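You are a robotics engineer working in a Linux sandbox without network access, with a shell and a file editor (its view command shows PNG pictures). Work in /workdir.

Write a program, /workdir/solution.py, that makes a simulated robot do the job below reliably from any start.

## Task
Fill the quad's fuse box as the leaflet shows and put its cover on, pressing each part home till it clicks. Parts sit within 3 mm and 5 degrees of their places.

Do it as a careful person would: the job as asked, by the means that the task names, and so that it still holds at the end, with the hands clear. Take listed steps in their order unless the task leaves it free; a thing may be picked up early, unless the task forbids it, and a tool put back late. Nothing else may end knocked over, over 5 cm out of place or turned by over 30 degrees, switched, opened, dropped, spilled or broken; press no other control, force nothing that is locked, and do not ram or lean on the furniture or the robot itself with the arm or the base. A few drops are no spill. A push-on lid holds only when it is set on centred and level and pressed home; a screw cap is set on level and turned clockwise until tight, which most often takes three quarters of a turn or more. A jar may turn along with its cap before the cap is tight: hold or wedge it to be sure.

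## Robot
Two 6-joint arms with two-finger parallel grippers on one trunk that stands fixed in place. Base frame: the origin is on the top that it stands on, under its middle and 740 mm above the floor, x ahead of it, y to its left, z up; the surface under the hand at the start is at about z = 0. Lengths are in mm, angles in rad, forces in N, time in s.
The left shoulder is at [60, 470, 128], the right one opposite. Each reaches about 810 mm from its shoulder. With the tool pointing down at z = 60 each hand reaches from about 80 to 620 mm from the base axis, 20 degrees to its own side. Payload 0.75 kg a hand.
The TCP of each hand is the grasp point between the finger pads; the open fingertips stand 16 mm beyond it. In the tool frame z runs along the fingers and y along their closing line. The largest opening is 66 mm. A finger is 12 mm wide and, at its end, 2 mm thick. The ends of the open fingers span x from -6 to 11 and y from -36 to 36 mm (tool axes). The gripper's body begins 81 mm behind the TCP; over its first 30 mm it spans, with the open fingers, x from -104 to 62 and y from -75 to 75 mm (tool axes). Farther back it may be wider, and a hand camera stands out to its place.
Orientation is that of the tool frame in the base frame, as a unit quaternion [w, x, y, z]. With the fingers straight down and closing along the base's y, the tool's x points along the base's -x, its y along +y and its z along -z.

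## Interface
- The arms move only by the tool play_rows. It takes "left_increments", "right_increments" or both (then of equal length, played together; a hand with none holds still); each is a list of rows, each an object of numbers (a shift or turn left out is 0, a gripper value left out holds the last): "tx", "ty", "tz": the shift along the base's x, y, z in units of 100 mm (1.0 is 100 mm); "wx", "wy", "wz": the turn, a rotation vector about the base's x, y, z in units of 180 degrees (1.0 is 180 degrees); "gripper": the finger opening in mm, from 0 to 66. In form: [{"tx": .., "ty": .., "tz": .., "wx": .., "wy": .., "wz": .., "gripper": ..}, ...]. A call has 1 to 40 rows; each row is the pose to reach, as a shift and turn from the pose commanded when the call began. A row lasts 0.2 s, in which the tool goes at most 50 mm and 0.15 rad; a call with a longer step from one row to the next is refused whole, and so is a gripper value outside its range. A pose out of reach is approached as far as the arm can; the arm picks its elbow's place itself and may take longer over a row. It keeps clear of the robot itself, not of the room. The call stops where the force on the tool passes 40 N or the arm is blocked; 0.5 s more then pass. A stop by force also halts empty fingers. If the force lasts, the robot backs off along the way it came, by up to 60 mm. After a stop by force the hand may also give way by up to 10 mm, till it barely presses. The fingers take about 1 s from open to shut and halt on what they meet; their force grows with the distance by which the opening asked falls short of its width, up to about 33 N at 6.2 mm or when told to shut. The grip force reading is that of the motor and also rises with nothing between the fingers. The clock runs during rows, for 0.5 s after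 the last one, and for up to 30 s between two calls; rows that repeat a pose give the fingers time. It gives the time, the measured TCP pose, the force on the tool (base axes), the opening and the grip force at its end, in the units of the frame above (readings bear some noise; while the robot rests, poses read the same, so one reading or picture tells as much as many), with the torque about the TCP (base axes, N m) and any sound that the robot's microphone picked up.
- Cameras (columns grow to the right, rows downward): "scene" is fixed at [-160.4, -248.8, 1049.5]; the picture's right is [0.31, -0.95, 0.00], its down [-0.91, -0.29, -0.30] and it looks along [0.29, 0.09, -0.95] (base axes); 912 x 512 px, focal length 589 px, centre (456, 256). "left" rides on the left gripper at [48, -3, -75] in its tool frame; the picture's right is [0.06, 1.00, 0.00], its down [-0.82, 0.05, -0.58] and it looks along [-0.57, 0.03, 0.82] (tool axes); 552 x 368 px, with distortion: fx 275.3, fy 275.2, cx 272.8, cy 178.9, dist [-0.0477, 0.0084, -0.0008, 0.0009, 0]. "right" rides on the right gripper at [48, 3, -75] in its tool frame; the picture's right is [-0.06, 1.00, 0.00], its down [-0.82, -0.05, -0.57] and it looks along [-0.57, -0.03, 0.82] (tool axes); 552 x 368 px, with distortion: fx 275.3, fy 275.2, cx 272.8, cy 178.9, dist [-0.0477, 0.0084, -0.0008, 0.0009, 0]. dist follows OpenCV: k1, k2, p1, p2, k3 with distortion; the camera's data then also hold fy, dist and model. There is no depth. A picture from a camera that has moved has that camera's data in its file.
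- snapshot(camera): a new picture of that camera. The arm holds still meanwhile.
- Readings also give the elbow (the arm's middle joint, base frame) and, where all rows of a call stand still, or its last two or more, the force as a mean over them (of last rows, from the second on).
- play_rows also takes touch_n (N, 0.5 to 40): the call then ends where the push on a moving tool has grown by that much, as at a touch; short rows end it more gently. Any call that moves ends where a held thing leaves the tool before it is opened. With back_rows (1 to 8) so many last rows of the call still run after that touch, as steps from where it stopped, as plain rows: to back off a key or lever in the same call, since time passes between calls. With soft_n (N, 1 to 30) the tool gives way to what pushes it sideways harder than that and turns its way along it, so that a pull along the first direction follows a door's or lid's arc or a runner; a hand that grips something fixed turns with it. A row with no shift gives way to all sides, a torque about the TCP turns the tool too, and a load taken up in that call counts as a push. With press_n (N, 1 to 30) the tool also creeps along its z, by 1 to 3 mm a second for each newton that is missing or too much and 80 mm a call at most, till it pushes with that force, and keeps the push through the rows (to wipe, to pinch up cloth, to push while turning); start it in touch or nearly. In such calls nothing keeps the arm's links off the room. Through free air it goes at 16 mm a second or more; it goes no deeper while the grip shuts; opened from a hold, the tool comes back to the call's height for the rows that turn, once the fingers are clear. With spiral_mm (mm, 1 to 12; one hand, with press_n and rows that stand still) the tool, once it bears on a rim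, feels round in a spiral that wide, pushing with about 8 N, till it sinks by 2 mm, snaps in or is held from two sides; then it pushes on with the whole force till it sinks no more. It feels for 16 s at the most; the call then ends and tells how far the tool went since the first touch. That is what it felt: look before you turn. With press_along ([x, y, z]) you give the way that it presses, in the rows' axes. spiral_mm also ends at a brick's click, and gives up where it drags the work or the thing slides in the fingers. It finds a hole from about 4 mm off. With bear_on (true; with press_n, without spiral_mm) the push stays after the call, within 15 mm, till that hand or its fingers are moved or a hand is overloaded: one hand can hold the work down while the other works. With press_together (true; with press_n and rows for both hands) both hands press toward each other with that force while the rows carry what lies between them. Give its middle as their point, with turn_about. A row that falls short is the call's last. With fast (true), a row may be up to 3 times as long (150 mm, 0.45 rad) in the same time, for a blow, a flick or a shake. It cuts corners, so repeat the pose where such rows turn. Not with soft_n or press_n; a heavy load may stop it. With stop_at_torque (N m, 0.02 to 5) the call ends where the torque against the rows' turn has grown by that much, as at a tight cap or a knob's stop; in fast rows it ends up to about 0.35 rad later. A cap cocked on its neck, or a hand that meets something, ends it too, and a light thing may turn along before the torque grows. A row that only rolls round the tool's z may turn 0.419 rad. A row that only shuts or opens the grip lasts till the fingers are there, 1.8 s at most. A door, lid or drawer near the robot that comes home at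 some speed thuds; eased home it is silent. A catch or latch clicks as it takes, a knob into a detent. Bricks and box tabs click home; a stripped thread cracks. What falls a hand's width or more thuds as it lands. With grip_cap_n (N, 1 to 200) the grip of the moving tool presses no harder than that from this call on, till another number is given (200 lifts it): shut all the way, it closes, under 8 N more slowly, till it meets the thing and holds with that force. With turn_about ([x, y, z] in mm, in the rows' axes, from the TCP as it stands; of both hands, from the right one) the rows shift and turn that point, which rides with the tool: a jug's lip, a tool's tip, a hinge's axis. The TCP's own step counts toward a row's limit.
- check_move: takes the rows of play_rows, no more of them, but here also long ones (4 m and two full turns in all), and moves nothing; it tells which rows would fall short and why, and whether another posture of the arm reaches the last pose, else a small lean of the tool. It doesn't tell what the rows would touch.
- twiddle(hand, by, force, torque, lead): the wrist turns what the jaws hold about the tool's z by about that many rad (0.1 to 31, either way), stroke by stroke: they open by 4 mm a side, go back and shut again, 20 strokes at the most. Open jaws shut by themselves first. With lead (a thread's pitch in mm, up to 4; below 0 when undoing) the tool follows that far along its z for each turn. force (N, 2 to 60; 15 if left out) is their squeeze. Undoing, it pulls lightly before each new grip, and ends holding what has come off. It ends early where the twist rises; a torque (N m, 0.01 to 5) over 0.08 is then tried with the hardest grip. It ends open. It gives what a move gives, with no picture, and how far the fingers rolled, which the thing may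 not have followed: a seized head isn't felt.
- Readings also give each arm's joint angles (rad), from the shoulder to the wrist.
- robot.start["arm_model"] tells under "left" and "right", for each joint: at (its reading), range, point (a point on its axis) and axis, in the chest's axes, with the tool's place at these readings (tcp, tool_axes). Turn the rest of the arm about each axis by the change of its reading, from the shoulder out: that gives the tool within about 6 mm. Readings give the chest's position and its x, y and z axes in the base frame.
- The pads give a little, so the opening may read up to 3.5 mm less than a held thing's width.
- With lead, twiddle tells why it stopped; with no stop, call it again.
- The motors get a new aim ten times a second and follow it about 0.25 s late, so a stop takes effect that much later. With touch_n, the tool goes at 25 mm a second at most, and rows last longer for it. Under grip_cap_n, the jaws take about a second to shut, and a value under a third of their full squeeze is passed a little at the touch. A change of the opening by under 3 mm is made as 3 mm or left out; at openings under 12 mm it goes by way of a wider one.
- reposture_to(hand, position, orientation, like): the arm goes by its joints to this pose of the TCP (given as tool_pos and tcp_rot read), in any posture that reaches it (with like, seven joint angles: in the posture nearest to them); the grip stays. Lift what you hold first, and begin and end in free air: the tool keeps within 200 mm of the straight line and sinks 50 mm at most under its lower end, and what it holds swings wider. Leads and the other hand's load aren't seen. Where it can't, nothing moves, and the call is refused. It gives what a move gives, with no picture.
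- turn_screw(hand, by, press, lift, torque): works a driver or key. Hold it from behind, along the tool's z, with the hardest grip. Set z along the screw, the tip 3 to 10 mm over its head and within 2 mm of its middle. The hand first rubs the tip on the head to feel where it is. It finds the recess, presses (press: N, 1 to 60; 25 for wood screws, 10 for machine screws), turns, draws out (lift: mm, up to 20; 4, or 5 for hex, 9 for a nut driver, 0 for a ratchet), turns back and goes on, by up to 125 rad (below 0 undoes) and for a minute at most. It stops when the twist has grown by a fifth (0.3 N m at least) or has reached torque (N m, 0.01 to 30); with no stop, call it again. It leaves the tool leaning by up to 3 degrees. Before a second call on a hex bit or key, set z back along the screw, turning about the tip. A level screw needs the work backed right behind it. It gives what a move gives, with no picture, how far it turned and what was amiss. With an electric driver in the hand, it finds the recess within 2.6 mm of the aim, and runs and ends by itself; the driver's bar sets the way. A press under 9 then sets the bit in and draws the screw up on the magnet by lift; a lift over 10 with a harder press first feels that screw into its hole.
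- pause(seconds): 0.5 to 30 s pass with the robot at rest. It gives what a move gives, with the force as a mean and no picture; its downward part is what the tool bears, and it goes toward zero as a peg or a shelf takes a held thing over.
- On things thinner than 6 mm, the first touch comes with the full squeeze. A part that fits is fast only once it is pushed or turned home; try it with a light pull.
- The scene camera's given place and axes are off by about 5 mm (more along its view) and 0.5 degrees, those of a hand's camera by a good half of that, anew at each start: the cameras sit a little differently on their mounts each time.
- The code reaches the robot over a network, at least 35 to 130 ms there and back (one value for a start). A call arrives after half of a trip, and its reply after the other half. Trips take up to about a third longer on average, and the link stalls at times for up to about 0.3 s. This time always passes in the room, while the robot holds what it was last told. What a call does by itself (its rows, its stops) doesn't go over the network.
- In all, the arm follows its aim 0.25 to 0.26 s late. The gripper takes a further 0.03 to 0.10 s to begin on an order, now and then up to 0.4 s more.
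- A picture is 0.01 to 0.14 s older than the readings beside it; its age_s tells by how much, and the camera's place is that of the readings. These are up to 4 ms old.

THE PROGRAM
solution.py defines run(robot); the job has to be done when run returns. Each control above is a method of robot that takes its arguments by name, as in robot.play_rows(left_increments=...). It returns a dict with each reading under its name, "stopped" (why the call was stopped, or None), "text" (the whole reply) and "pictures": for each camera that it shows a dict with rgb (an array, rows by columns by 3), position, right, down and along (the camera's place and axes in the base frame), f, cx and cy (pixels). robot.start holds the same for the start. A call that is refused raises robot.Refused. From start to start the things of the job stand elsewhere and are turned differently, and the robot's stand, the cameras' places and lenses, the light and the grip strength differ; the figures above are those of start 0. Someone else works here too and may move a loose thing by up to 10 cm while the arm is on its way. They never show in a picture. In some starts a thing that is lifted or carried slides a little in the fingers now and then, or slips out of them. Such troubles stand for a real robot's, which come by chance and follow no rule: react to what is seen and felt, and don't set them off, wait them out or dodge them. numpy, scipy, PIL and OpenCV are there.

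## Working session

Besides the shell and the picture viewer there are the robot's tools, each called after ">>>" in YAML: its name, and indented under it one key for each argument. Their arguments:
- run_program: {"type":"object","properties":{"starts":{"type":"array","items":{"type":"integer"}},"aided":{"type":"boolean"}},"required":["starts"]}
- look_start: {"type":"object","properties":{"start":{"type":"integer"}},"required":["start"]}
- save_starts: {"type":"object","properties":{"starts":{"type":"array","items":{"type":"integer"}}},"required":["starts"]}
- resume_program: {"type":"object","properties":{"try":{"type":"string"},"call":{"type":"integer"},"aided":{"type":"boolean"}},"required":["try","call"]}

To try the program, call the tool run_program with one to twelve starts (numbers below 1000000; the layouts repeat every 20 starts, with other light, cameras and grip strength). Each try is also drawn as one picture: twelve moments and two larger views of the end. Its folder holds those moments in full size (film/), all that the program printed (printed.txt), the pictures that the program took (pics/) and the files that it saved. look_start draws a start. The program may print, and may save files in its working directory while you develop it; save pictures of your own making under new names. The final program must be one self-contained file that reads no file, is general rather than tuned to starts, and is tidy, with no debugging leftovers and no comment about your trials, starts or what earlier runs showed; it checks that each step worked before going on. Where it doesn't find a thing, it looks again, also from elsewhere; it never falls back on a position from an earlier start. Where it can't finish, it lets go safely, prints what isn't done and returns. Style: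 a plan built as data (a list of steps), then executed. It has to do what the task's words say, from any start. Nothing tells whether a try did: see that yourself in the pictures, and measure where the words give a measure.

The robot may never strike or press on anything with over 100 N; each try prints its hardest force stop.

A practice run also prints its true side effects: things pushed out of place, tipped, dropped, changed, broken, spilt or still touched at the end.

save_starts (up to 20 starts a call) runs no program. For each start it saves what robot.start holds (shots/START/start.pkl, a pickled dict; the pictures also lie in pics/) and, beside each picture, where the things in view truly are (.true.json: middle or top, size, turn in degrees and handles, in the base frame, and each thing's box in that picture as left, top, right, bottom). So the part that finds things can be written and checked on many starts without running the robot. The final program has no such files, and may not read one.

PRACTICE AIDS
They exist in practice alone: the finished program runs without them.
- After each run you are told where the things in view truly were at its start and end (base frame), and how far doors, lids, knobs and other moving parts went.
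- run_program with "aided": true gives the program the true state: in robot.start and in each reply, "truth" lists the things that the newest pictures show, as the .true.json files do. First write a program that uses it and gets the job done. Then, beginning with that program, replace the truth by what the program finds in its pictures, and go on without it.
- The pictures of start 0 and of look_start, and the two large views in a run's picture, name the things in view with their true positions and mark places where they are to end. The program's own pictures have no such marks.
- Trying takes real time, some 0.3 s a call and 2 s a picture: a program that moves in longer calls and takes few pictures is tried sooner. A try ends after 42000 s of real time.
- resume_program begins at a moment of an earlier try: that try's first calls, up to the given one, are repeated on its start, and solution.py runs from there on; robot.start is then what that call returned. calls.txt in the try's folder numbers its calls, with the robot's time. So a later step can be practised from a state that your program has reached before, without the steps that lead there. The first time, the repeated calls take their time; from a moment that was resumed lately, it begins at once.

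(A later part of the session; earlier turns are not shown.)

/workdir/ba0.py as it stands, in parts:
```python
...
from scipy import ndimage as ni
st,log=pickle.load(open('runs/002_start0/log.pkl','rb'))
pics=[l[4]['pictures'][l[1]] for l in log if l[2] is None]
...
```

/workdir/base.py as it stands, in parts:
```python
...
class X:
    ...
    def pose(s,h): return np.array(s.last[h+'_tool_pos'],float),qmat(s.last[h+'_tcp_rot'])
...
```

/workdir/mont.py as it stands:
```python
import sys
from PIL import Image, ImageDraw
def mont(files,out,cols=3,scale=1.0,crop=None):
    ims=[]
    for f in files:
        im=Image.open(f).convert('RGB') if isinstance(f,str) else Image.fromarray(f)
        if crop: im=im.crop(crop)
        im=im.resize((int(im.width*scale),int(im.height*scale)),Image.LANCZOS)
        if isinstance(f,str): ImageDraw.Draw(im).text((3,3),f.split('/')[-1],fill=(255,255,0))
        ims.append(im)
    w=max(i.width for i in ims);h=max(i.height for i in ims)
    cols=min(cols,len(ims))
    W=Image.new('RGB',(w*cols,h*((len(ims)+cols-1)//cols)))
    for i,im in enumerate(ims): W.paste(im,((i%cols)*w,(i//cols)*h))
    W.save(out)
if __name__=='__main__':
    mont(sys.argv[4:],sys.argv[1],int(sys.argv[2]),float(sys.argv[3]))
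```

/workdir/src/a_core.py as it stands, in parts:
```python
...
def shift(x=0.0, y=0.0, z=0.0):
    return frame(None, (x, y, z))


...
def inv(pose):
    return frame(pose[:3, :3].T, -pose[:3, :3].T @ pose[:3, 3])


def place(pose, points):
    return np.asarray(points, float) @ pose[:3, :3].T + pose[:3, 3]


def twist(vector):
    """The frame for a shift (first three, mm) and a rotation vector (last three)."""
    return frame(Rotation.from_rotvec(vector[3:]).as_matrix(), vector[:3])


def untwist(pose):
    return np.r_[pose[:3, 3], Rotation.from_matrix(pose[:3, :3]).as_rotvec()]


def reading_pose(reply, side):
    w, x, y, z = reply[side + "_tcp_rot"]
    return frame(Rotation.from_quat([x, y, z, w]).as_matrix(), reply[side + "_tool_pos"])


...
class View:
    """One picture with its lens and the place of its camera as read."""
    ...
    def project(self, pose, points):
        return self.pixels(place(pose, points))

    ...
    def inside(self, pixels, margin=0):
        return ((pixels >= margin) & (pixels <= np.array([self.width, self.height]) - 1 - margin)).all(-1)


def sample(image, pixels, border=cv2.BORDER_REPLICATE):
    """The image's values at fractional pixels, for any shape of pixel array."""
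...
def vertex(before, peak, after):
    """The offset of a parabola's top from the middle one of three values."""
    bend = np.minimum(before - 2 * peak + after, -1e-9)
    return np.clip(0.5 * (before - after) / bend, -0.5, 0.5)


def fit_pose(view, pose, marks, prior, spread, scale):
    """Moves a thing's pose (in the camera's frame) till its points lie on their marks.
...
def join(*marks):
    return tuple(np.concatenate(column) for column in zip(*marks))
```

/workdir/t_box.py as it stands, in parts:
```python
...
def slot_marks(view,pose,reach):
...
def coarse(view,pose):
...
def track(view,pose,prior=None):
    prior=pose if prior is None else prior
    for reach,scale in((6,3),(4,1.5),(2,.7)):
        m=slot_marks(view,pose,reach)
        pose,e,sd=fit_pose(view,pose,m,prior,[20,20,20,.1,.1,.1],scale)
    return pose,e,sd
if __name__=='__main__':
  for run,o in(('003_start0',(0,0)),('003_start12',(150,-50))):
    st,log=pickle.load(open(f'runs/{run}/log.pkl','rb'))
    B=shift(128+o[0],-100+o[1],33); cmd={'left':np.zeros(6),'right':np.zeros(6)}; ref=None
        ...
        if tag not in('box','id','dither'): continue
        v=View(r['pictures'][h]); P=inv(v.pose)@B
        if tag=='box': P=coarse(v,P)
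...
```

View /workdir/v/a.png

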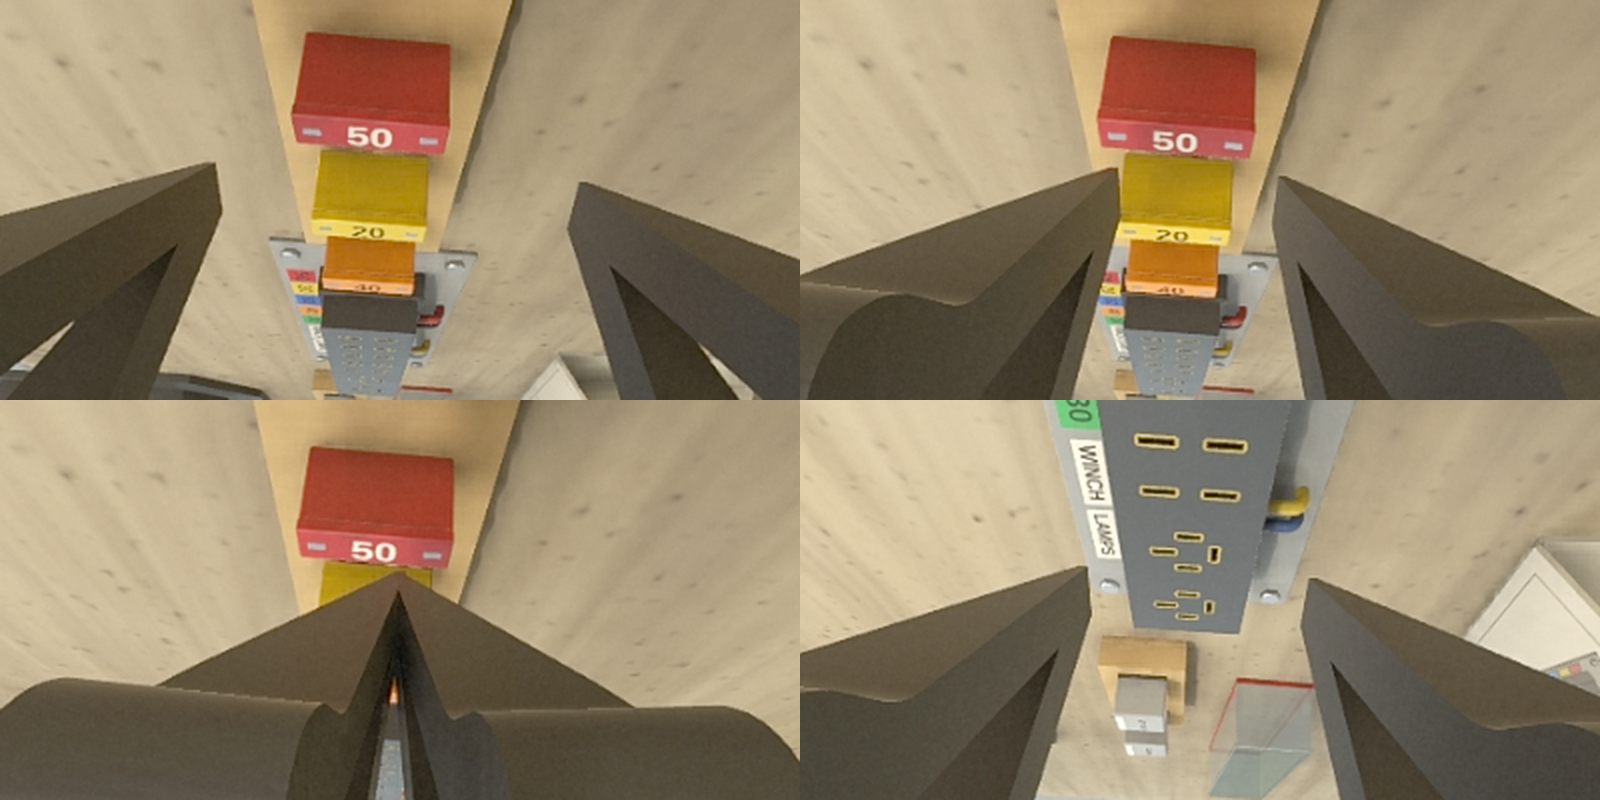

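View /workdir/v/b.png

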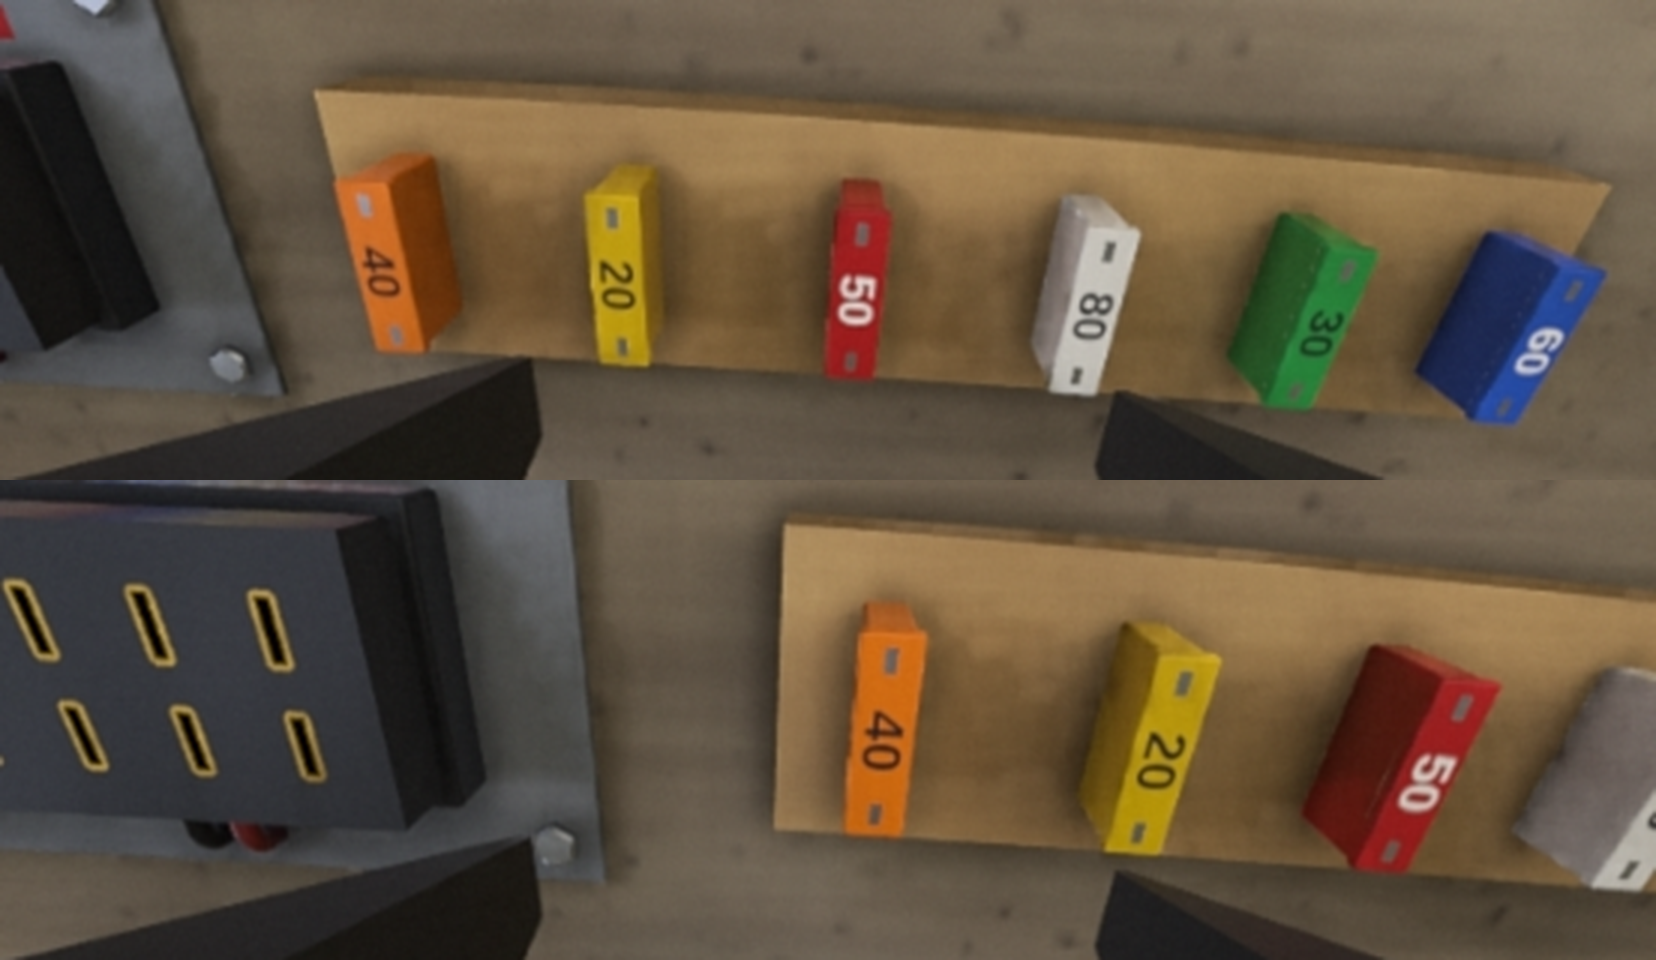

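```bash
cd /workdir; cat > src/b_edges.py <<'E'


# ---------------------------------------------------------------- edges of known shapes

def block(x, y, z, skip=""):
    """A cuboid from half widths or ranges; skip names the levels whose edges don't show."""
    low, high = np.array([(-v, v) if np.isscalar(v) else v for v in (x, y, z)], float).T
    return low, high, skip


def moved(blocks, offset):
    return [(low + offset, high + offset, skip) for low, high, skip in blocks]


def hidden(eye, points, blocks):
    """Which points lie behind one of the blocks, seen from the eye."""
    out = np.zeros(len(points), bool)
    way = np.where(np.abs(points - eye) < 1e-9, 1e-9, points - eye)
    for low, high, _ in blocks:
        if (high - low).min() > 0.2:
            a, b = (low + 0.08 - eye) / way, (high - 0.08 - eye) / way
            enter, leave = np.minimum(a, b).max(1), np.maximum(a, b).min(1)
            out |= (enter < leave) & (enter < 1) & (leave > 0)
    return out


def line_points(start, end, step, trim=1.0):
    length = np.linalg.norm(end - start)
    count = max(1, int(round((length - 2 * trim) / step)))
    along = length / 2 + ((np.arange(count) + 0.5) / count - 0.5) * max(length - 2 * trim, 0)
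    tangent = (end - start) / length
    return start + along[:, None] * tangent, np.tile(tangent, (count, 1))


def block_edges(view, pose, blocks, step, clear=False):
    """Points and directions of the edges that the camera can see and tell apart."""
    eye = inv(pose)[:3, 3]
    points, tangents = [np.zeros((0, 3))], [np.zeros((0, 3))]
    for low, high, skip in blocks:
        ends = np.array([low, high])
        for axis, i, j in itertools.product(range(3), (0, 1), (0, 1)):
            a, b = [k for k in range(3) if k != axis]
            level = "side" if axis == 2 else ("foot", "top")[j]
            if level in skip or high[axis] - low[axis] < 1.5:
                continue
            start, end = low.copy(), high.copy()
            start[a] = end[a] = ends[i, a]
            start[b] = end[b] = ends[j, b]
            facing = [(eye[a] - start[a]) * (2 * i - 1) > 0, (eye[b] - start[b]) * (2 * j - 1) > 0]
            if not any(facing) and not clear:
                continue
            if all(facing) and level != "top" and high[2] - low[2] < 0.2:
                continue
            spots, ways = line_points(start, end, step)
            if all(facing):
                here = view.project(pose, spots)
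                along = view.project(pose, spots + ways) - here
                along /= np.linalg.norm(along, axis=1, keepdims=True)
                keep = np.ones(len(spots), bool)
                for k, side in ((a, i), (b, j)):
                    across = spots.copy()
                    across[:, k] = ends[1 - side, k]
                    gap = view.project(pose, across) - here
                    keep &= np.abs(gap[:, 0] * along[:, 1] - gap[:, 1] * along[:, 0]) > 3.5
                spots, ways = spots[keep], ways[keep]
            points.append(spots)
            tangents.append(ways)
    points, tangents = np.concatenate(points), np.concatenate(tangents)
    keep = np.ones(len(points), bool) if clear else ~hidden(eye, points, blocks)
    return points[keep], tangents[keep]


def edge_frames(view, pose, points, tangents):
    here = view.project(pose, points)
    along = view.project(pose, points + 0.5 * tangents) - here
    size = np.linalg.norm(along, axis=1, keepdims=True) + 1e-9
    along = along / size
    return here, along, np.c_[-along[:, 1], along[:, 0]], 2 * size[:, 0]


def edge_marks(view, pose, edges, reach, image=None, mask=None, floor=4.0):
    """Looks across each edge point for the nearest clear step in colour."""
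    points, tangents = edges
    here, along, normal, size = edge_frames(view, pose, points, tangents)
    keep = view.inside(here, 3) & (place(pose, points)[:, 2] > 15) & (size > 0.35)
    if mask is not None:
        keep &= sample(mask, here) < 0.5
    points, here, along, normal = points[keep], here[keep], along[keep], normal[keep]
    offsets = np.arange(-reach - 1.5, reach + 1.6, 0.5)
    grid = (here[:, None, None] + offsets[:, None, None] * normal[:, None, None]
            + np.arange(-2.5, 2.6)[:, None] * along[:, None, None])
    profile = sample(view.rgb if image is None else image, grid).mean(2).reshape(len(points), len(offsets), -1)
    steep = np.linalg.norm(profile[:, 4:] + profile[:, 3:-1] - profile[:, 1:-3] - profile[:, :-4], axis=2) / 2
    offsets = offsets[2:-2]
    middle = steep[:, 1:-1]
    peaks = (middle >= steep[:, :-2]) & (middle > steep[:, 2:]) & (middle > floor)
    merit = peaks * np.sqrt(middle) * np.exp(-0.5 * (offsets[1:-1] / (0.6 * reach)) ** 2)
    rows, best = np.arange(len(points)), merit.argmax(1) + 1
    found = offsets[best] + 0.5 * vertex(steep[rows, best - 1], steep[rows, best], steep[rows, best + 1])
    weights = peaks.any(1) * np.minimum(1, steep[rows, best] / (4 * floor))
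    return points, here + found[:, None] * normal, normal, weights


def support(marks, misfit, within=1.0):
    """The share of the points looked for that were found where the fitted pose puts them."""
    return float(((marks[3] > 0) & (np.abs(misfit) < within)).sum() / max(len(misfit), 1))
E
cat > ba1.py <<'E'
from t_box import *
exec(open('/workdir/src/b_edges.py').read())
from mont import mont
from scipy.optimize import least_squares
def draw(view,pose,edges,marks=None,s=3,crop=None,im=None):
    if im is None: im=cv2.resize((255*(view.rgb/255.)**.75).astype(np.uint8),None,fx=s,fy=s,interpolation=cv2.INTER_CUBIC)
    here,al,n,_=edge_frames(view,pose,*edges)
    for p,a in zip(here,al):
        if abs(p).max()<2000: cv2.line(im,tuple((((p-a*1.2+.5)*s-.5)*16).astype(int).tolist()),tuple((((p+a*1.2+.5)*s-.5)*16).astype(int).tolist()),(0,255,255),1,cv2.LINE_AA,4)
    if crop: im=im[crop[1]*s:crop[3]*s,crop[0]*s:crop[2]*s]
    return im
def pics(run):
    st,log=pickle.load(open(f'runs/{run}/log.pkl','rb'))
    return [View(l[4]['pictures'][l[1]]) for l in log if l[2] is None and l[0] not in('id','dither')]
def darkmask(v): 
    return cv2.dilate(cv2.morphologyEx((v.rgb.max(2)<48).astype(np.float32),cv2.MORPH_OPEN,np.ones((5,5))),np.ones((7,7)))
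def search(view,pose,edges,R=(15,15,20),st=1.5):
    g=cv2.GaussianBlur(view.rgb,(0,0),1.5); gx=cv2.Sobel(g,-1,1,0)/8; gy=cv2.Sobel(g,-1,0,1)/8
    S=np.stack([(gx*gx).sum(2),(gx*gy).sum(2),(gy*gy).sum(2)],-1)
    here,al,n,_=edge_frames(view,pose,*edges); w=np.c_[n[:,0]**2,2*n[:,0]*n[:,1],n[:,1]**2]
    d=np.stack(np.meshgrid(*[np.arange(-r,r+.1,st) for r in R]),-1).reshape(-1,1,3)
    sc=np.concatenate([np.minimum(np.sqrt(np.abs((sample(S,view.project(pose,edges[0]+dd),cv2.BORDER_CONSTANT)*w).sum(-1))),10).sum(1) for dd in np.array_split(d,20)])
    return pose@shift(*d[sc.argmax(),0])
def BA(views,poses,shape,p0,names,reaches=(5,3,2,2),extra=None,masks=None,step=3):
    p=np.array(p0,float)
    for reach in reaches:
        M=[]
        for k,(v,P) in enumerate(zip(views,poses)):
            E=block_edges(v,P,shape(p),step); m=edge_marks(v,P,E,reach,mask=darkmask(v) if masks is None else masks[k])
            # sensitivity of points to the parameters
            def coords(p): return np.array([np.r_[lo,hi] for lo,hi,_ in shape(p)])
            C=coords(p); dC=[coords(p+np.eye(len(p))[i])-C for i in range(len(p))]
            D=np.zeros((len(m[0]),3,len(p)))
            for n,pt in enumerate(m[0]):
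                on=np.abs(C-np.r_[pt,pt])<1e-6; ins=((pt>=C[:,:3]-1e-6)&(pt<=C[:,3:]+1e-6)).all(1); b=np.argmax(on.sum(1)*ins)
                for c in np.where(on[b])[0]: D[n,c%3]=[d[b,c] for d in dC]
            M.append((m,D,extra(v,P) if extra else None))
        def res(x):
            dp=x[:len(p)]; out=[dp*.05]
            for k,(v,P,(m,D,ex)) in enumerate(zip(views,poses,M)):
                t=x[len(p)+6*k:][:6]; Q=P@twist(t); out.append(((v.project(Q,m[0]+D@dp)-m[1])*m[2]).sum(1)*np.sqrt(m[3])); out.append(t*[.02,.02,.02,3,3,3])
                if ex: out.append(3*((v.project(Q,ex[0])-ex[1])*ex[2]).sum(1)*np.sqrt(ex[3]))
            return np.concatenate(out)
        r=least_squares(res,np.zeros(len(p)+6*len(views)),loss='cauchy',f_scale=reach/4,max_nfev=30)
        poses=[P@twist(r.x[len(p)+6*k:][:6]) for k,P in enumerate(poses)]; p=p+r.x[:len(p)]
    print(np.median(abs(r.fun)).round(2),dict(zip(names.split(),p.round(2).tolist())))
    return poses,p
if __name__=='__main__':
    A=pics('002_start0');B=pics('003_start12');C=pics('003_start0')
    def shape(p):
        cl,cw,ch,bl,bw,h,rx,ry,rz=p
        f=[block(cl,cw,(h-ch,h),'foot side'),block(bl,bw,(0,h-ch),'top')]
        return sum([moved(f,[0,y,0]) for y in range(-100,101,40)],[])+[block(rx,ry,(-rz,0))]
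    p0=[14.6,4.45,2.5,14.4,4,21.6,25,120,19]
    views=A[1:6]+B[:2]+C[:2]; W=[shift(128,160,19)]*5+[shift(278,110,19)]*2+[shift(128,160,19)]*2
    poses=[]
    for v,w in zip(views,W):
        P=inv(v.pose)@w; e=block_edges(v,P,shape(p0)[:-1],4); P=search(v,P,e)
        for reach in (8,6,4): P,_,_=fit_pose(v,P,edge_marks(v,P,block_edges(v,P,shape(p0)[:-1],3),reach,mask=darkmask(v)),P,[9,9,9,.05,.05,.05],reach/3)
        poses.append(P)
    poses,p=BA(views,poses,shape,p0,'cl cw ch bl bw h rx ry rz',(8,5,3,2,2))
    for v,P,w in zip(views,poses,W): D=v.pose@P; print(D[:3,3]-w[:3,3],np.degrees(untwist(D)[3:]))
    mont([draw(v,P,block_edges(v,P,shape(p),3),s=2,crop=(60,0,480,190)) for v,P in list(zip(views,poses))[1:]],'v/a.png',2)
E
python3 ba1.py
```

```text
0.11 {'cl': 14.53, 'cw': 4.39, 'ch': 2.5, 'bl': 14.4, 'bw': 3.32, 'h': 21.25, 'rx': 24.02, 'ry': 116.03, 'rz': 16.67}
[-4.33  8.45  7.01] [ 1.19 -2.47 -0.2 ]
[-2.74  6.84  7.13] [1.32 1.73 0.05]
[-1.65  6.3   7.1 ] [1.4  1.87 0.26]
[-1.85  5.64  5.19] [1.18 1.82 0.27]
[-1.53  6.9   9.57] [ 1.31  1.83 -0.  ]
[-3.04 -3.21 -1.12] [ 0.99 -1.05 -0.33]
[-4.64 -4.42 -1.41] [ 0.87 -0.92 -0.62]
[0.42 8.61 5.49] [1.16 1.5  0.07]
[1.52 7.52 5.08] [1.12 1.47 0.24]<string>:58: RuntimeWarning: invalid value encountered in divide
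```

View /workdir/v/a.png

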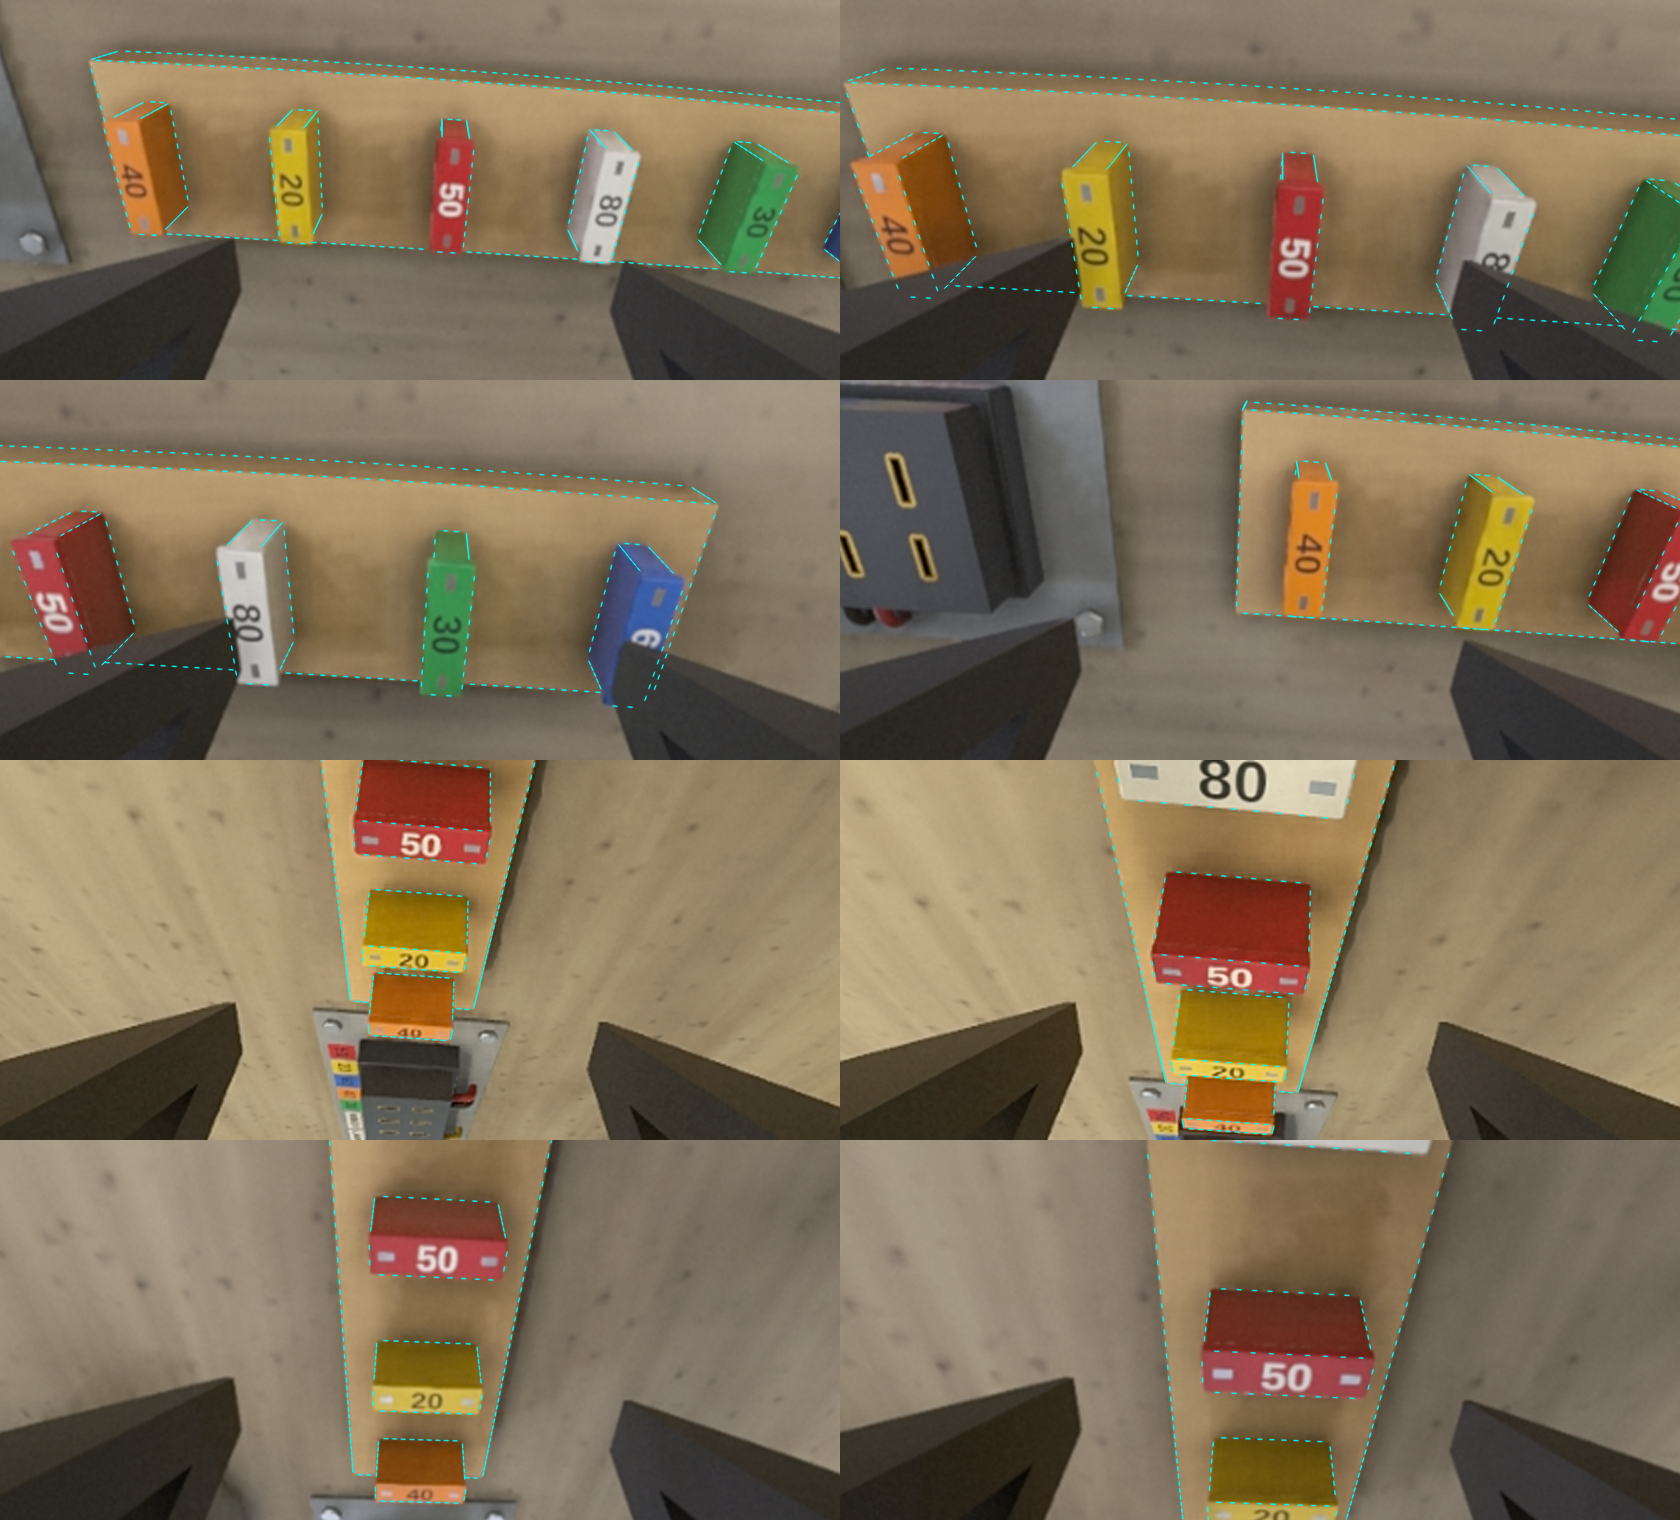

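```bash
cd /workdir; cat > ba2.py <<'E'
from ba1 import *
A=pics('002_start0');B=pics('003_start12');C=pics('003_start0')
def fmask(v):
    return np.zeros(v.rgb.shape[:2],np.float32)
def box(p):
    bx,by,bh,lx,ly,d,px0,px1,py,l0,l1,lw,w0,w1,ww=p
    return [block(bx,by,(-bh,0),'foot'),block(lx,ly,(-d,-bh)),block((px0,px1),py,(-d-3,-d),'foot side')]+[block((l0,l1),(y-lw,y+lw),(-d,-d+.1),'foot') for y in FUSE_Y]+[block((w0,w1),(y-ww,y+ww),(-d,-d+.1),'foot') for y in RELAY_Y]
p0=[22,84,16,25.5,87,30.5,-51,44,110,-43,-29,8,-41,-31,16]
views=A[6:11]+A[15:17]+B[4:8]+C[4:8]; W=[shift(128,-100,33)]*7+[shift(278,-150,33)]*4+[shift(128,-100,33)]*4
poses=[]
for v,w in zip(views,W):
    P=coarse(v,inv(v.pose)@w); P,e,sd=track(v,P); poses.append(P); print(len(e)//2,e.std().round(2),end='; ')
poses,p=BA(views,poses,box,p0,'bx by bh lx ly d px0 px1 py l0 l1 lw w0 w1 ww',(7,5,3,2,2),extra=lambda v,P:slot_marks(v,P,2),masks=[fmask(v) for v in views])
ims=[draw(views[i],poses[i],block_edges(views[i],poses[i],box(p),3),s=2,crop=(60,0,480,200)) for i in (0,2,5,9)]
def rel(p):
    a,h,rx,ry,rz=p
    return [block(a,(y-a,y+a),(0,h)) for y in(-29,29)]+[block(rx,ry,(-rz,0))]
p0=[14,25,24,55,19]
views=A[13:15]+B[8:10]+C[8:10]; W=[shift(103,-310,19)]*2+[shift(253,-360,19)]*2+[shift(103,-310,19)]*2
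poses=[]
for v,w in zip(views,W):
    P=inv(v.pose)@w; e=block_edges(v,P,rel(p0)[:-1],4); P=search(v,P,e)
    for reach in (8,6,4): P,_,_=fit_pose(v,P,edge_marks(v,P,block_edges(v,P,rel(p0)[:-1],3),reach,mask=darkmask(v)),P,[9,9,9,.05,.05,.05],reach/3)
    poses.append(P)
poses,p=BA(views,poses,rel,p0,'a h rx ry rz',(12,8,5,3,2,2))
ims+=[draw(views[i],poses[i],block_edges(views[i],poses[i],rel(p),3),s=2,crop=(60,0,480,200)) for i in (0,1,2,5)]
mont(ims,'v/a.png',2)
E
python3 ba2.py
```

```text
18 0.04; 16 0.04; 13 0.15; 10 0.2; 0 nan; 18 0.05; 13 0.16; 14 0.07; 16 0.07; 18 0.07; 18 0.09; 14 0.06; 16 0.07; 18 0.08; 18 0.08; 0.13 {'bx': 22.01, 'by': 83.94, 'bh': 17.75, 'lx': 24.77, 'ly': 86.4, 'd': 29.93, 'px0': -48.97, 'px1': 45.39, 'py': 107.4, 'l0': -41.66, 'l1': -27.96, 'lw': 8.0, 'w0': -39.72, 'w1': -29.91, 'ww': 15.55}
0.13 {'a': 13.61, 'h': 22.31, 'rx': 23.74, 'ry': 51.09, 'rz': 2.48}
numpy/_core/_methods.py:222: RuntimeWarning: Degrees of freedom <= 0 for slice
  ret = _var(a, axis=axis, dtype=dtype, out=out, ddof=ddof,
numpy/_core/_methods.py:180: RuntimeWarning: invalid value encountered in divide
  arrmean = um.true_divide(arrmean, div, out=arrmean,
numpy/_core/_methods.py:214: RuntimeWarning: invalid value encountered in scalar divide
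  ret = ret.dtype.type(ret / rcount)
```

View /workdir/v/a.png

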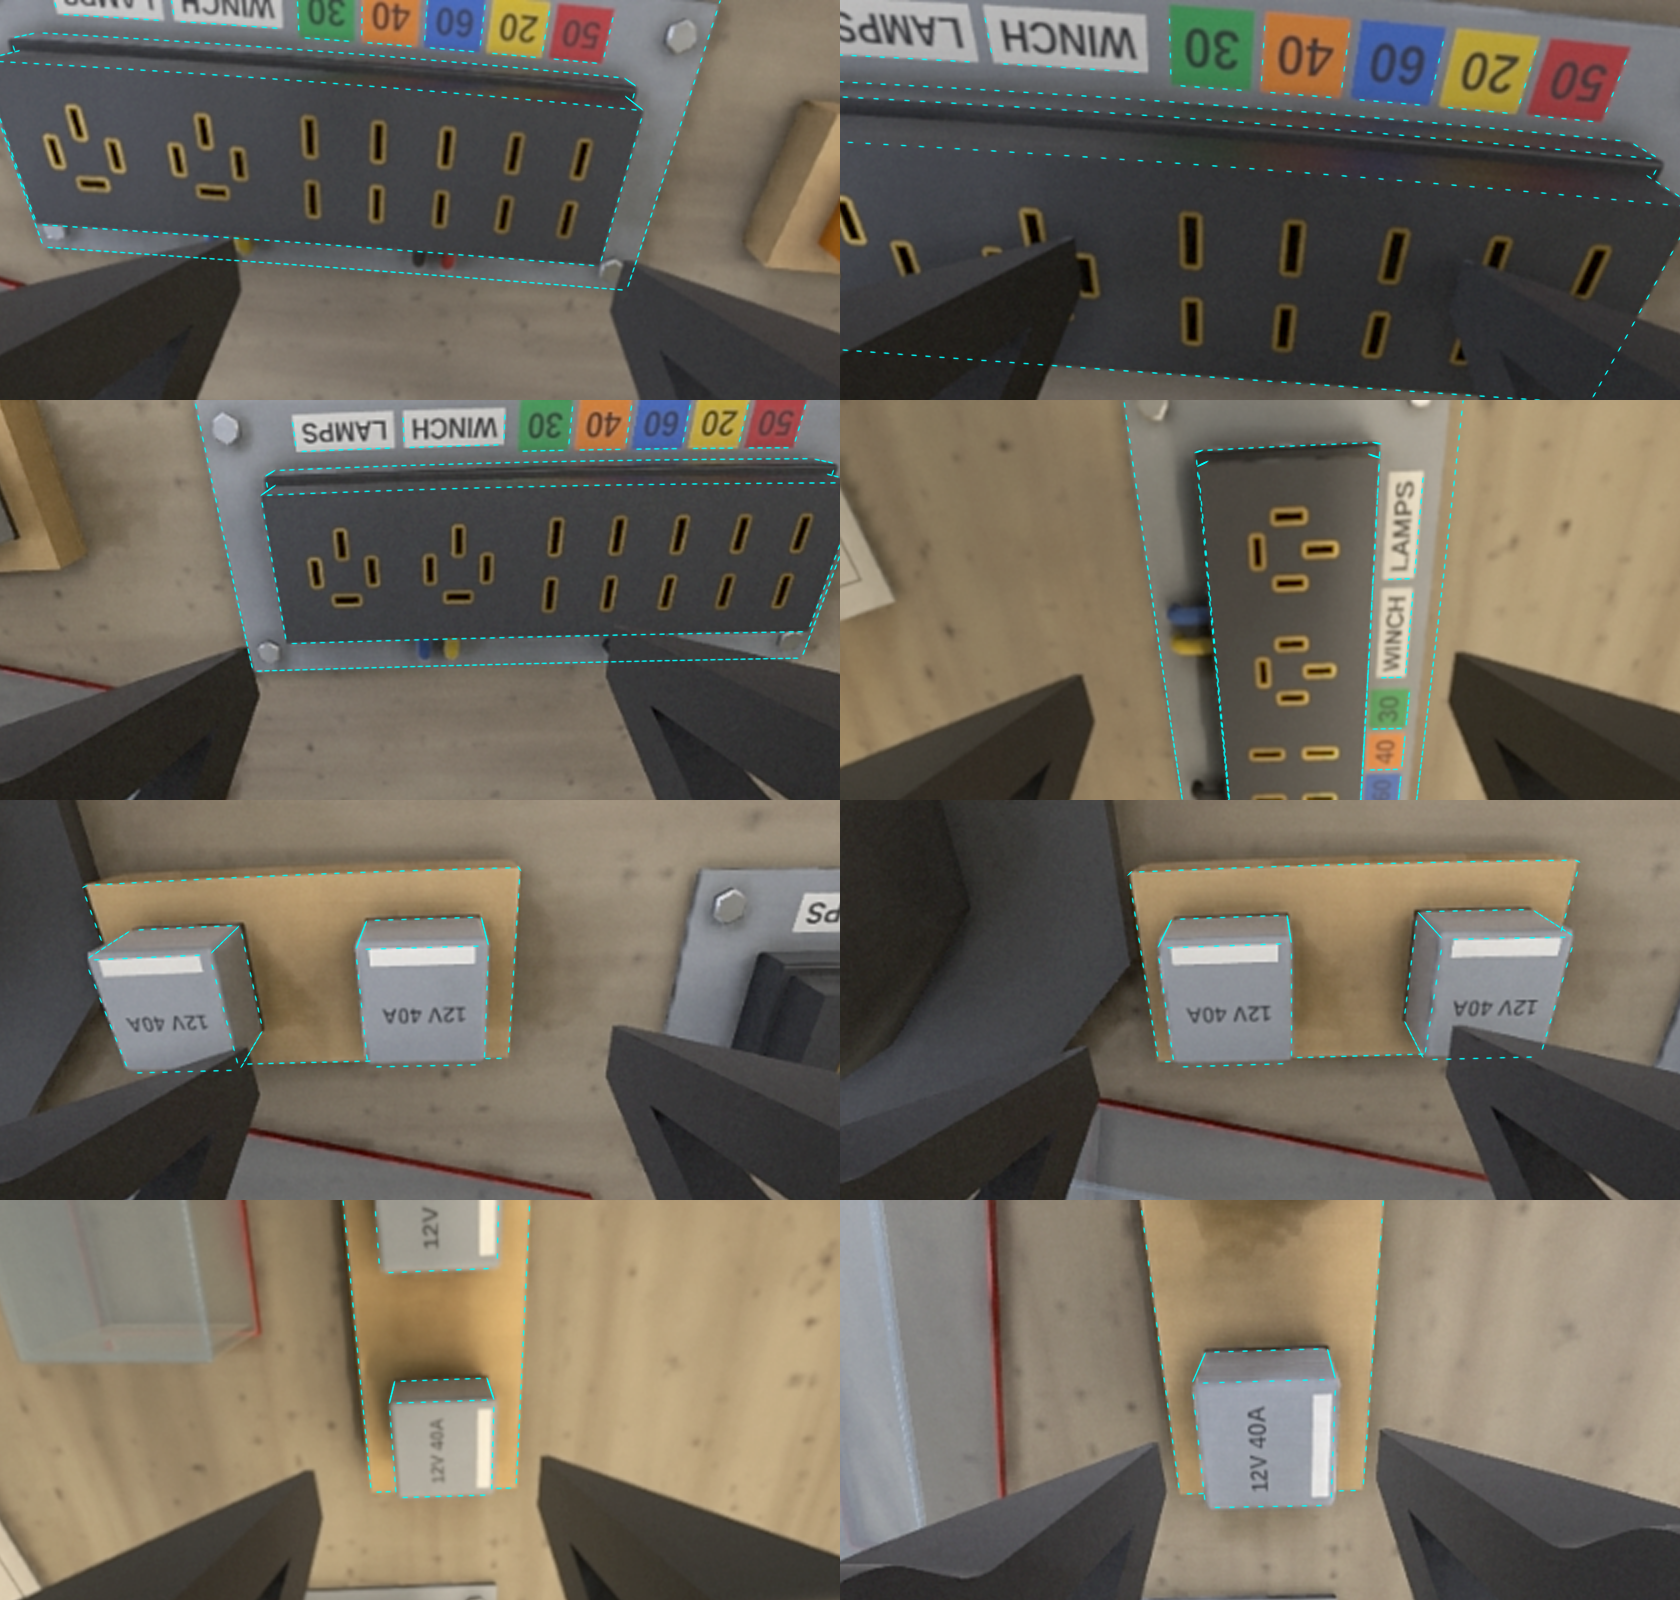

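```bash
cd /workdir; cat > ba3.py <<'E'
from ba1 import *
st,log=pickle.load(open('runs/003_start12/log.pkl','rb'))
B=pics('003_start12')
M=np.mean([inv(reading_pose(l[4],'left'))@View(n[4]['pictures']['left']).pose for l,n in zip(log,log[1:]) if l[2] and n[2] is None and n[1]=='left'],0)
print(M)
z=lambda p:(np.array(p,float)+.5)/2-.5+[70,40]
obs={66:(1,{'A':[(215,163),(581,182)],'B':[(221,212),(568,228)],'top':[(0,218),(800,258)],'in':[(153,400),(619,400)]}),
29.1:(2,{'A':[(317,168),(481,177)],'B':[(319,216),(473,222)],'top':[(0,283),(770,314)],'in':[(294,400),(494,400)]}),
40:(4,{'A':[(287,167),(511,178)],'B':[(291,215),(502,223)],'top':[(0,260),(800,300)],'in':[(251,400),(522,400)]})}
def res(x):
    P=inv(M)@shift(*x[:3]); out=[]
    for w,(i,o) in obs.items():
        for k,s in enumerate((-1,1)):
            f=lambda a,b,c:B[i].project(P,[a,s*(w/2+b),c])
            out+=list(f(6,x[3],16)-z(o['A'][k]))+list(f(-6,x[4],16)-z(o['B'][k]))
            for nm,p0,p1 in(('top',(6,1.5,16),(x[5],x[6],-14)),('in',(-6,x[4],16),(x[7],x[8],-14))):
                pts=np.array([f(*(np.array(p0)*(1-t)+np.array(p1)*t)) for t in np.linspace(0,2,400)]); j=np.linalg.norm(pts-z(o[nm][k]),axis=1)[:-1].argmin(); d=pts[j+1]-pts[j]; e=z(o[nm][k])-pts[j]; out.append((d[0]*e[1]-d[1]*e[0])/np.linalg.norm(d))
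    return np.array(out)
r=least_squares(res,[0,0,0,0,0,15,15,-12,2]); print(r.x,r.fun)
for s in range(0,20,4):
    d=pickle.load(open(f'shots/{s}/start.pkl','rb')); print([((inv(reading_pose(d,h))@View(d['pictures'][h]).pose)[:3,3],d['pictures'][h]['f']) for h in('left','right')])
E
python3 ba3.py
```

```text
[[  0.06  -0.82  -0.57  47.44]
 [  1.     0.05   0.04  -2.38]
 [ -0.    -0.58   0.82 -75.01]
 [  0.     0.     0.     1.  ]]
[-2.22 -0.85  7.63  1.78  1.86 13.89  8.99 -6.68 -0.05] [ 1.9  -1.99  2.5   1.13 -1.63  0.05 -1.56 -1.35 -1.7   2.16 -1.31 -0.66 -0.95 -1.96 -1.24  1.46  0.61 -0.69  1.66 -1.69  1.75  2.73  0.69 -2.46 -0.18 -2.22 -0.61  1.27 -0.87  0.35  0.58 -1.36  0.35
  2.94 -1.09  2.83]
[(array([ 47.75,  -3.1 , -75.24]), 275.3), (array([ 48.29,   3.1 , -74.73]), 275.3)]
[(array([ 48.05,  -3.54, -75.16]), 275.3), (array([ 48.6 ,   3.45, -74.75]), 275.3)]
[(array([ 47.2 ,  -2.49, -75.05]), 275.3), (array([ 46.65,   2.95, -74.85]), 275.3)]
[(array([ 47.1 ,  -3.44, -75.26]), 275.3), (array([ 47.85,   1.84, -74.93]), 275.3)]
[(array([ 47.25,  -2.29, -75.45]), 275.3), (array([ 46.59,   2.69, -74.85]), 275.3)]
```

```bash
cd /workdir; sed -i 's/P=inv(M)@shift(\*x\[:3\])/P=inv(M)@twist(np.r_[x[:3],0,0,x[9]])/; s/\[0,0,0,0,0,15,15,-12,2\]/[0,0,0,0,0,15,15,-12,2,0]/' ba3.py; sed -i 's/np.r_\[x\[:3\],0,0,x\[9\]\]/np.r_[x[:3],x[10],0,x[9]]/; s/15,15,-12,2,0\]/15,15,-12,2,0,0]/' ba3.py; python3 ba3.py | head -6; python3 - <<'E'
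from ba1 import *
ims=[]
for s in range(12):
    d=pickle.load(open(f'shots/{s}/start.pkl','rb'))
    for h in ('left','right'):
        v=View(d['pictures'][h]); P=inv(v.pose)@reading_pose(d,h)
        e=[line_points(np.array([-6,s*33,16.]),np.array([6,s*33,16.]),2,0) for s in(-1,1)]
        ims.append(draw(v,P,join(*e),s=1,crop=(130,90,410,200)))
mont(ims,'v/a.png',6)
E
```

```text
[[  0.06  -0.82  -0.57  47.44]
 [  1.     0.05   0.04  -2.38]
 [ -0.    -0.58   0.82 -75.01]
 [  0.     0.     0.     1.  ]]
[-2.1  -0.96  7.41  1.72  1.81 13.72  9.38 -6.74 -0.09 -0.01 -0.  ] [ 1.6  -1.46  2.43  1.66 -0.45  0.16 -1.67 -2.01 -1.6   1.65 -0.47 -0.52 -1.24 -1.75 -1.29  1.72  0.91 -0.92  1.3  -2.04  1.63  2.49  1.27 -2.71 -0.48 -1.92 -0.68  1.6  -0.15  0.19  0.29 -1.8   0.29
  2.62 -0.44  2.67]
```

View /workdir/v/a.png

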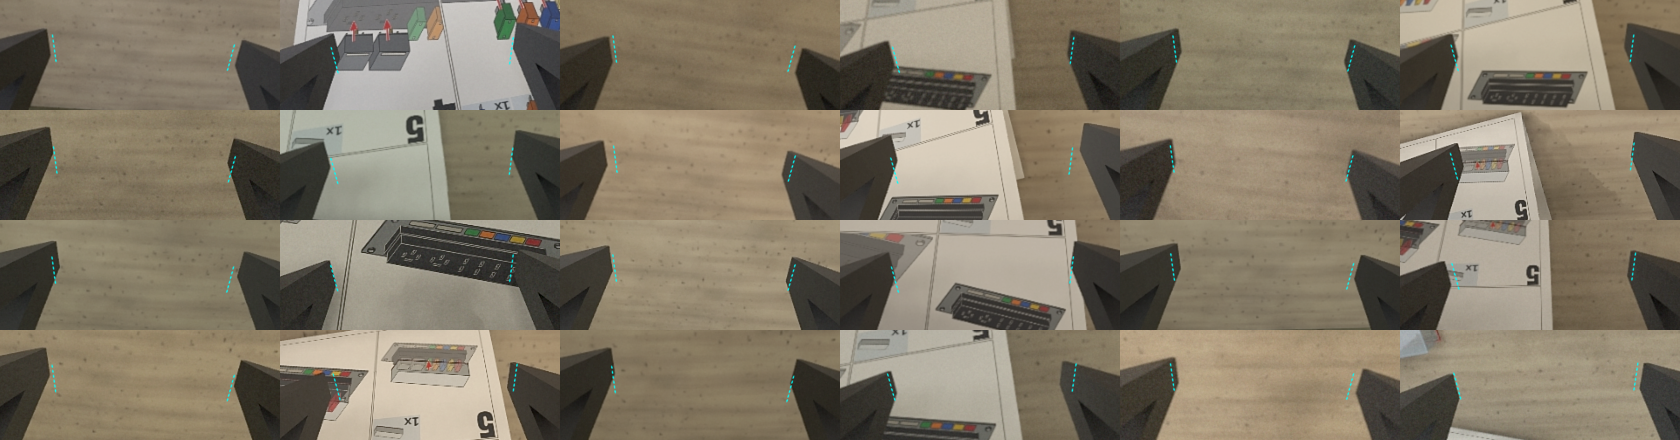

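```bash
cd /workdir; cat > ba3.py <<'E'
from ba1 import *
def lines(p,w):
    a0,a1,g,z,tx,ty,ix,iy,th=p; out=[]
    for s in(-1,1):
        f=lambda a,b,c:np.array([a,s*(w/2+b),c])
        for A,B,n in((f(a0,g,z),f(a1,g,z),5),(f(a0,g+th,z),f(tx,ty,-14),14),(f(a1,g,z),f(ix,iy,-14),14)):
            t=np.linspace(.15 if n==5 else .08,.85,n)[:,None]; out.append((A+(B-A)*t,np.tile((B-A)/np.linalg.norm(B-A),(n,1))))
    return join(*out)
groups=[]
for s in range(20):
    d=pickle.load(open(f'shots/{s}/start.pkl','rb'))
    for h in('left','right'):
        v=View(d['pictures'][h]); groups.append([inv(v.pose)@reading_pose(d,h),[(v,66)]])
for run,k in(('003_start0',0),('003_start12',12)):
    B=pics(run); groups[2*k][1]+=[(B[1],66),(B[2],29.1),(B[4],40)]; groups[2*k+1][1]+=[(B[6],66),(B[8],40),(B[9],40)]
p=np.array([5,-5,.5,16,13,9,-7,0,1.]); T=[]
def score(v,P,p,w,d):
    e=lines(p,w); here,al,n,_=edge_frames(v,P,*e); g=np.log(cv2.GaussianBlur(v.rgb.mean(2),(0,0),1.2)+10); s=np.sign(e[0][:,1])*np.r_[[1]*5,[-1]*14,[1]*14,[1]*5,[-1]*14,[1]*14]
    uv=v.project(P,e[0]+d); n=n*s[:,None]
    return np.minimum(sample(g,uv+2*n)-sample(g,uv-2*n),.5).sum(-1)
D=np.stack(np.meshgrid(*[np.arange(-9,9.1,.75)]*3),-1).reshape(-1,1,3)
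for P,L in groups:
    sc=score(L[0][0],P,p,66,D); T.append(np.r_[D[sc.argmax(),0],0,0,0])
T=np.array(T); print(T[:,:3].mean(0),T[:,:3].std(0))
for reach in(6,4,2,2):
    M=[]
    for (P,L),t in zip(groups,T):
        m=[]
        for v,w in L:
            e=lines(p,w); m.append(edge_marks(v,P@twist(t),e,reach)); assert len(m[-1][0])==len(e[0])
        M.append(m)
    def res(x):
        q=x[:9]; tt=x[9:].reshape(-1,6); out=[(q-p)*.01,tt[:,:3].mean(0)*20,(tt[:,3:]*60).ravel()]; E={w:lines(q,w)[0] for w in(66,40,29.1)}
        for (P,L),t,m in zip(groups,tt,M):
            for (v,w),mm in zip(L,m): out.append(((v.project(P@twist(t),E[w])-mm[1])*mm[2]).sum(1)*np.sqrt(mm[3]))
        return np.concatenate(out)
    x=np.r_[p,T.ravel()]
    for it in range(3):
        f=res(x); J=np.stack([(res(x+1e-4*e)-f)/1e-4 for e in np.eye(len(x))],1); w=1/(1+(f/(reach/3))**2); w[:12+120]=1
        x=x-np.linalg.lstsq(J*w[:,None],f*w,rcond=None)[0]
    p=x[:9]; T=x[9:].reshape(-1,6); print(p,np.median(abs(f)))
print(T.std(0)*[1,1,1,57,57,57],abs(T).max(0)*[1,1,1,57,57,57],T[::2].mean(0),T[1::2].mean(0))
mont([draw(L[0][0],P@twist(t),lines(p,66),s=1,crop=(100,90,440,220)) for (P,L),t in list(zip(groups,T))[:20]],'v/a.png',5)
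E
python3 ba3.py
```

```text
[ 2.51 -0.28  2.48] [2.58 1.68 3.18]
[ 8.7  -1.24 -0.12 16.12 15.26 13.06 -9.34  1.77  1.66] 0.06737708972310696
[  8.61  -1.28  -0.11  16.17  14.75  14.54 -11.84   2.76   1.92] 0.06371664514554551
[  8.58  -1.3   -0.1   16.19  14.71  14.67 -12.08   2.85   1.97] 0.059187118664473494
[  8.58  -1.3   -0.1   16.19  14.71  14.66 -12.09   2.86   1.96] 0.05878400434027997
[2.69 1.68 3.35 0.2  0.15 0.22] [6.35 3.8  9.13 0.52 0.37 0.53] [ 0.43 -0.28 -0.15  0.    0.    0.  ] [-0.43 -0.08  0.15  0.   -0.    0.  ]
```

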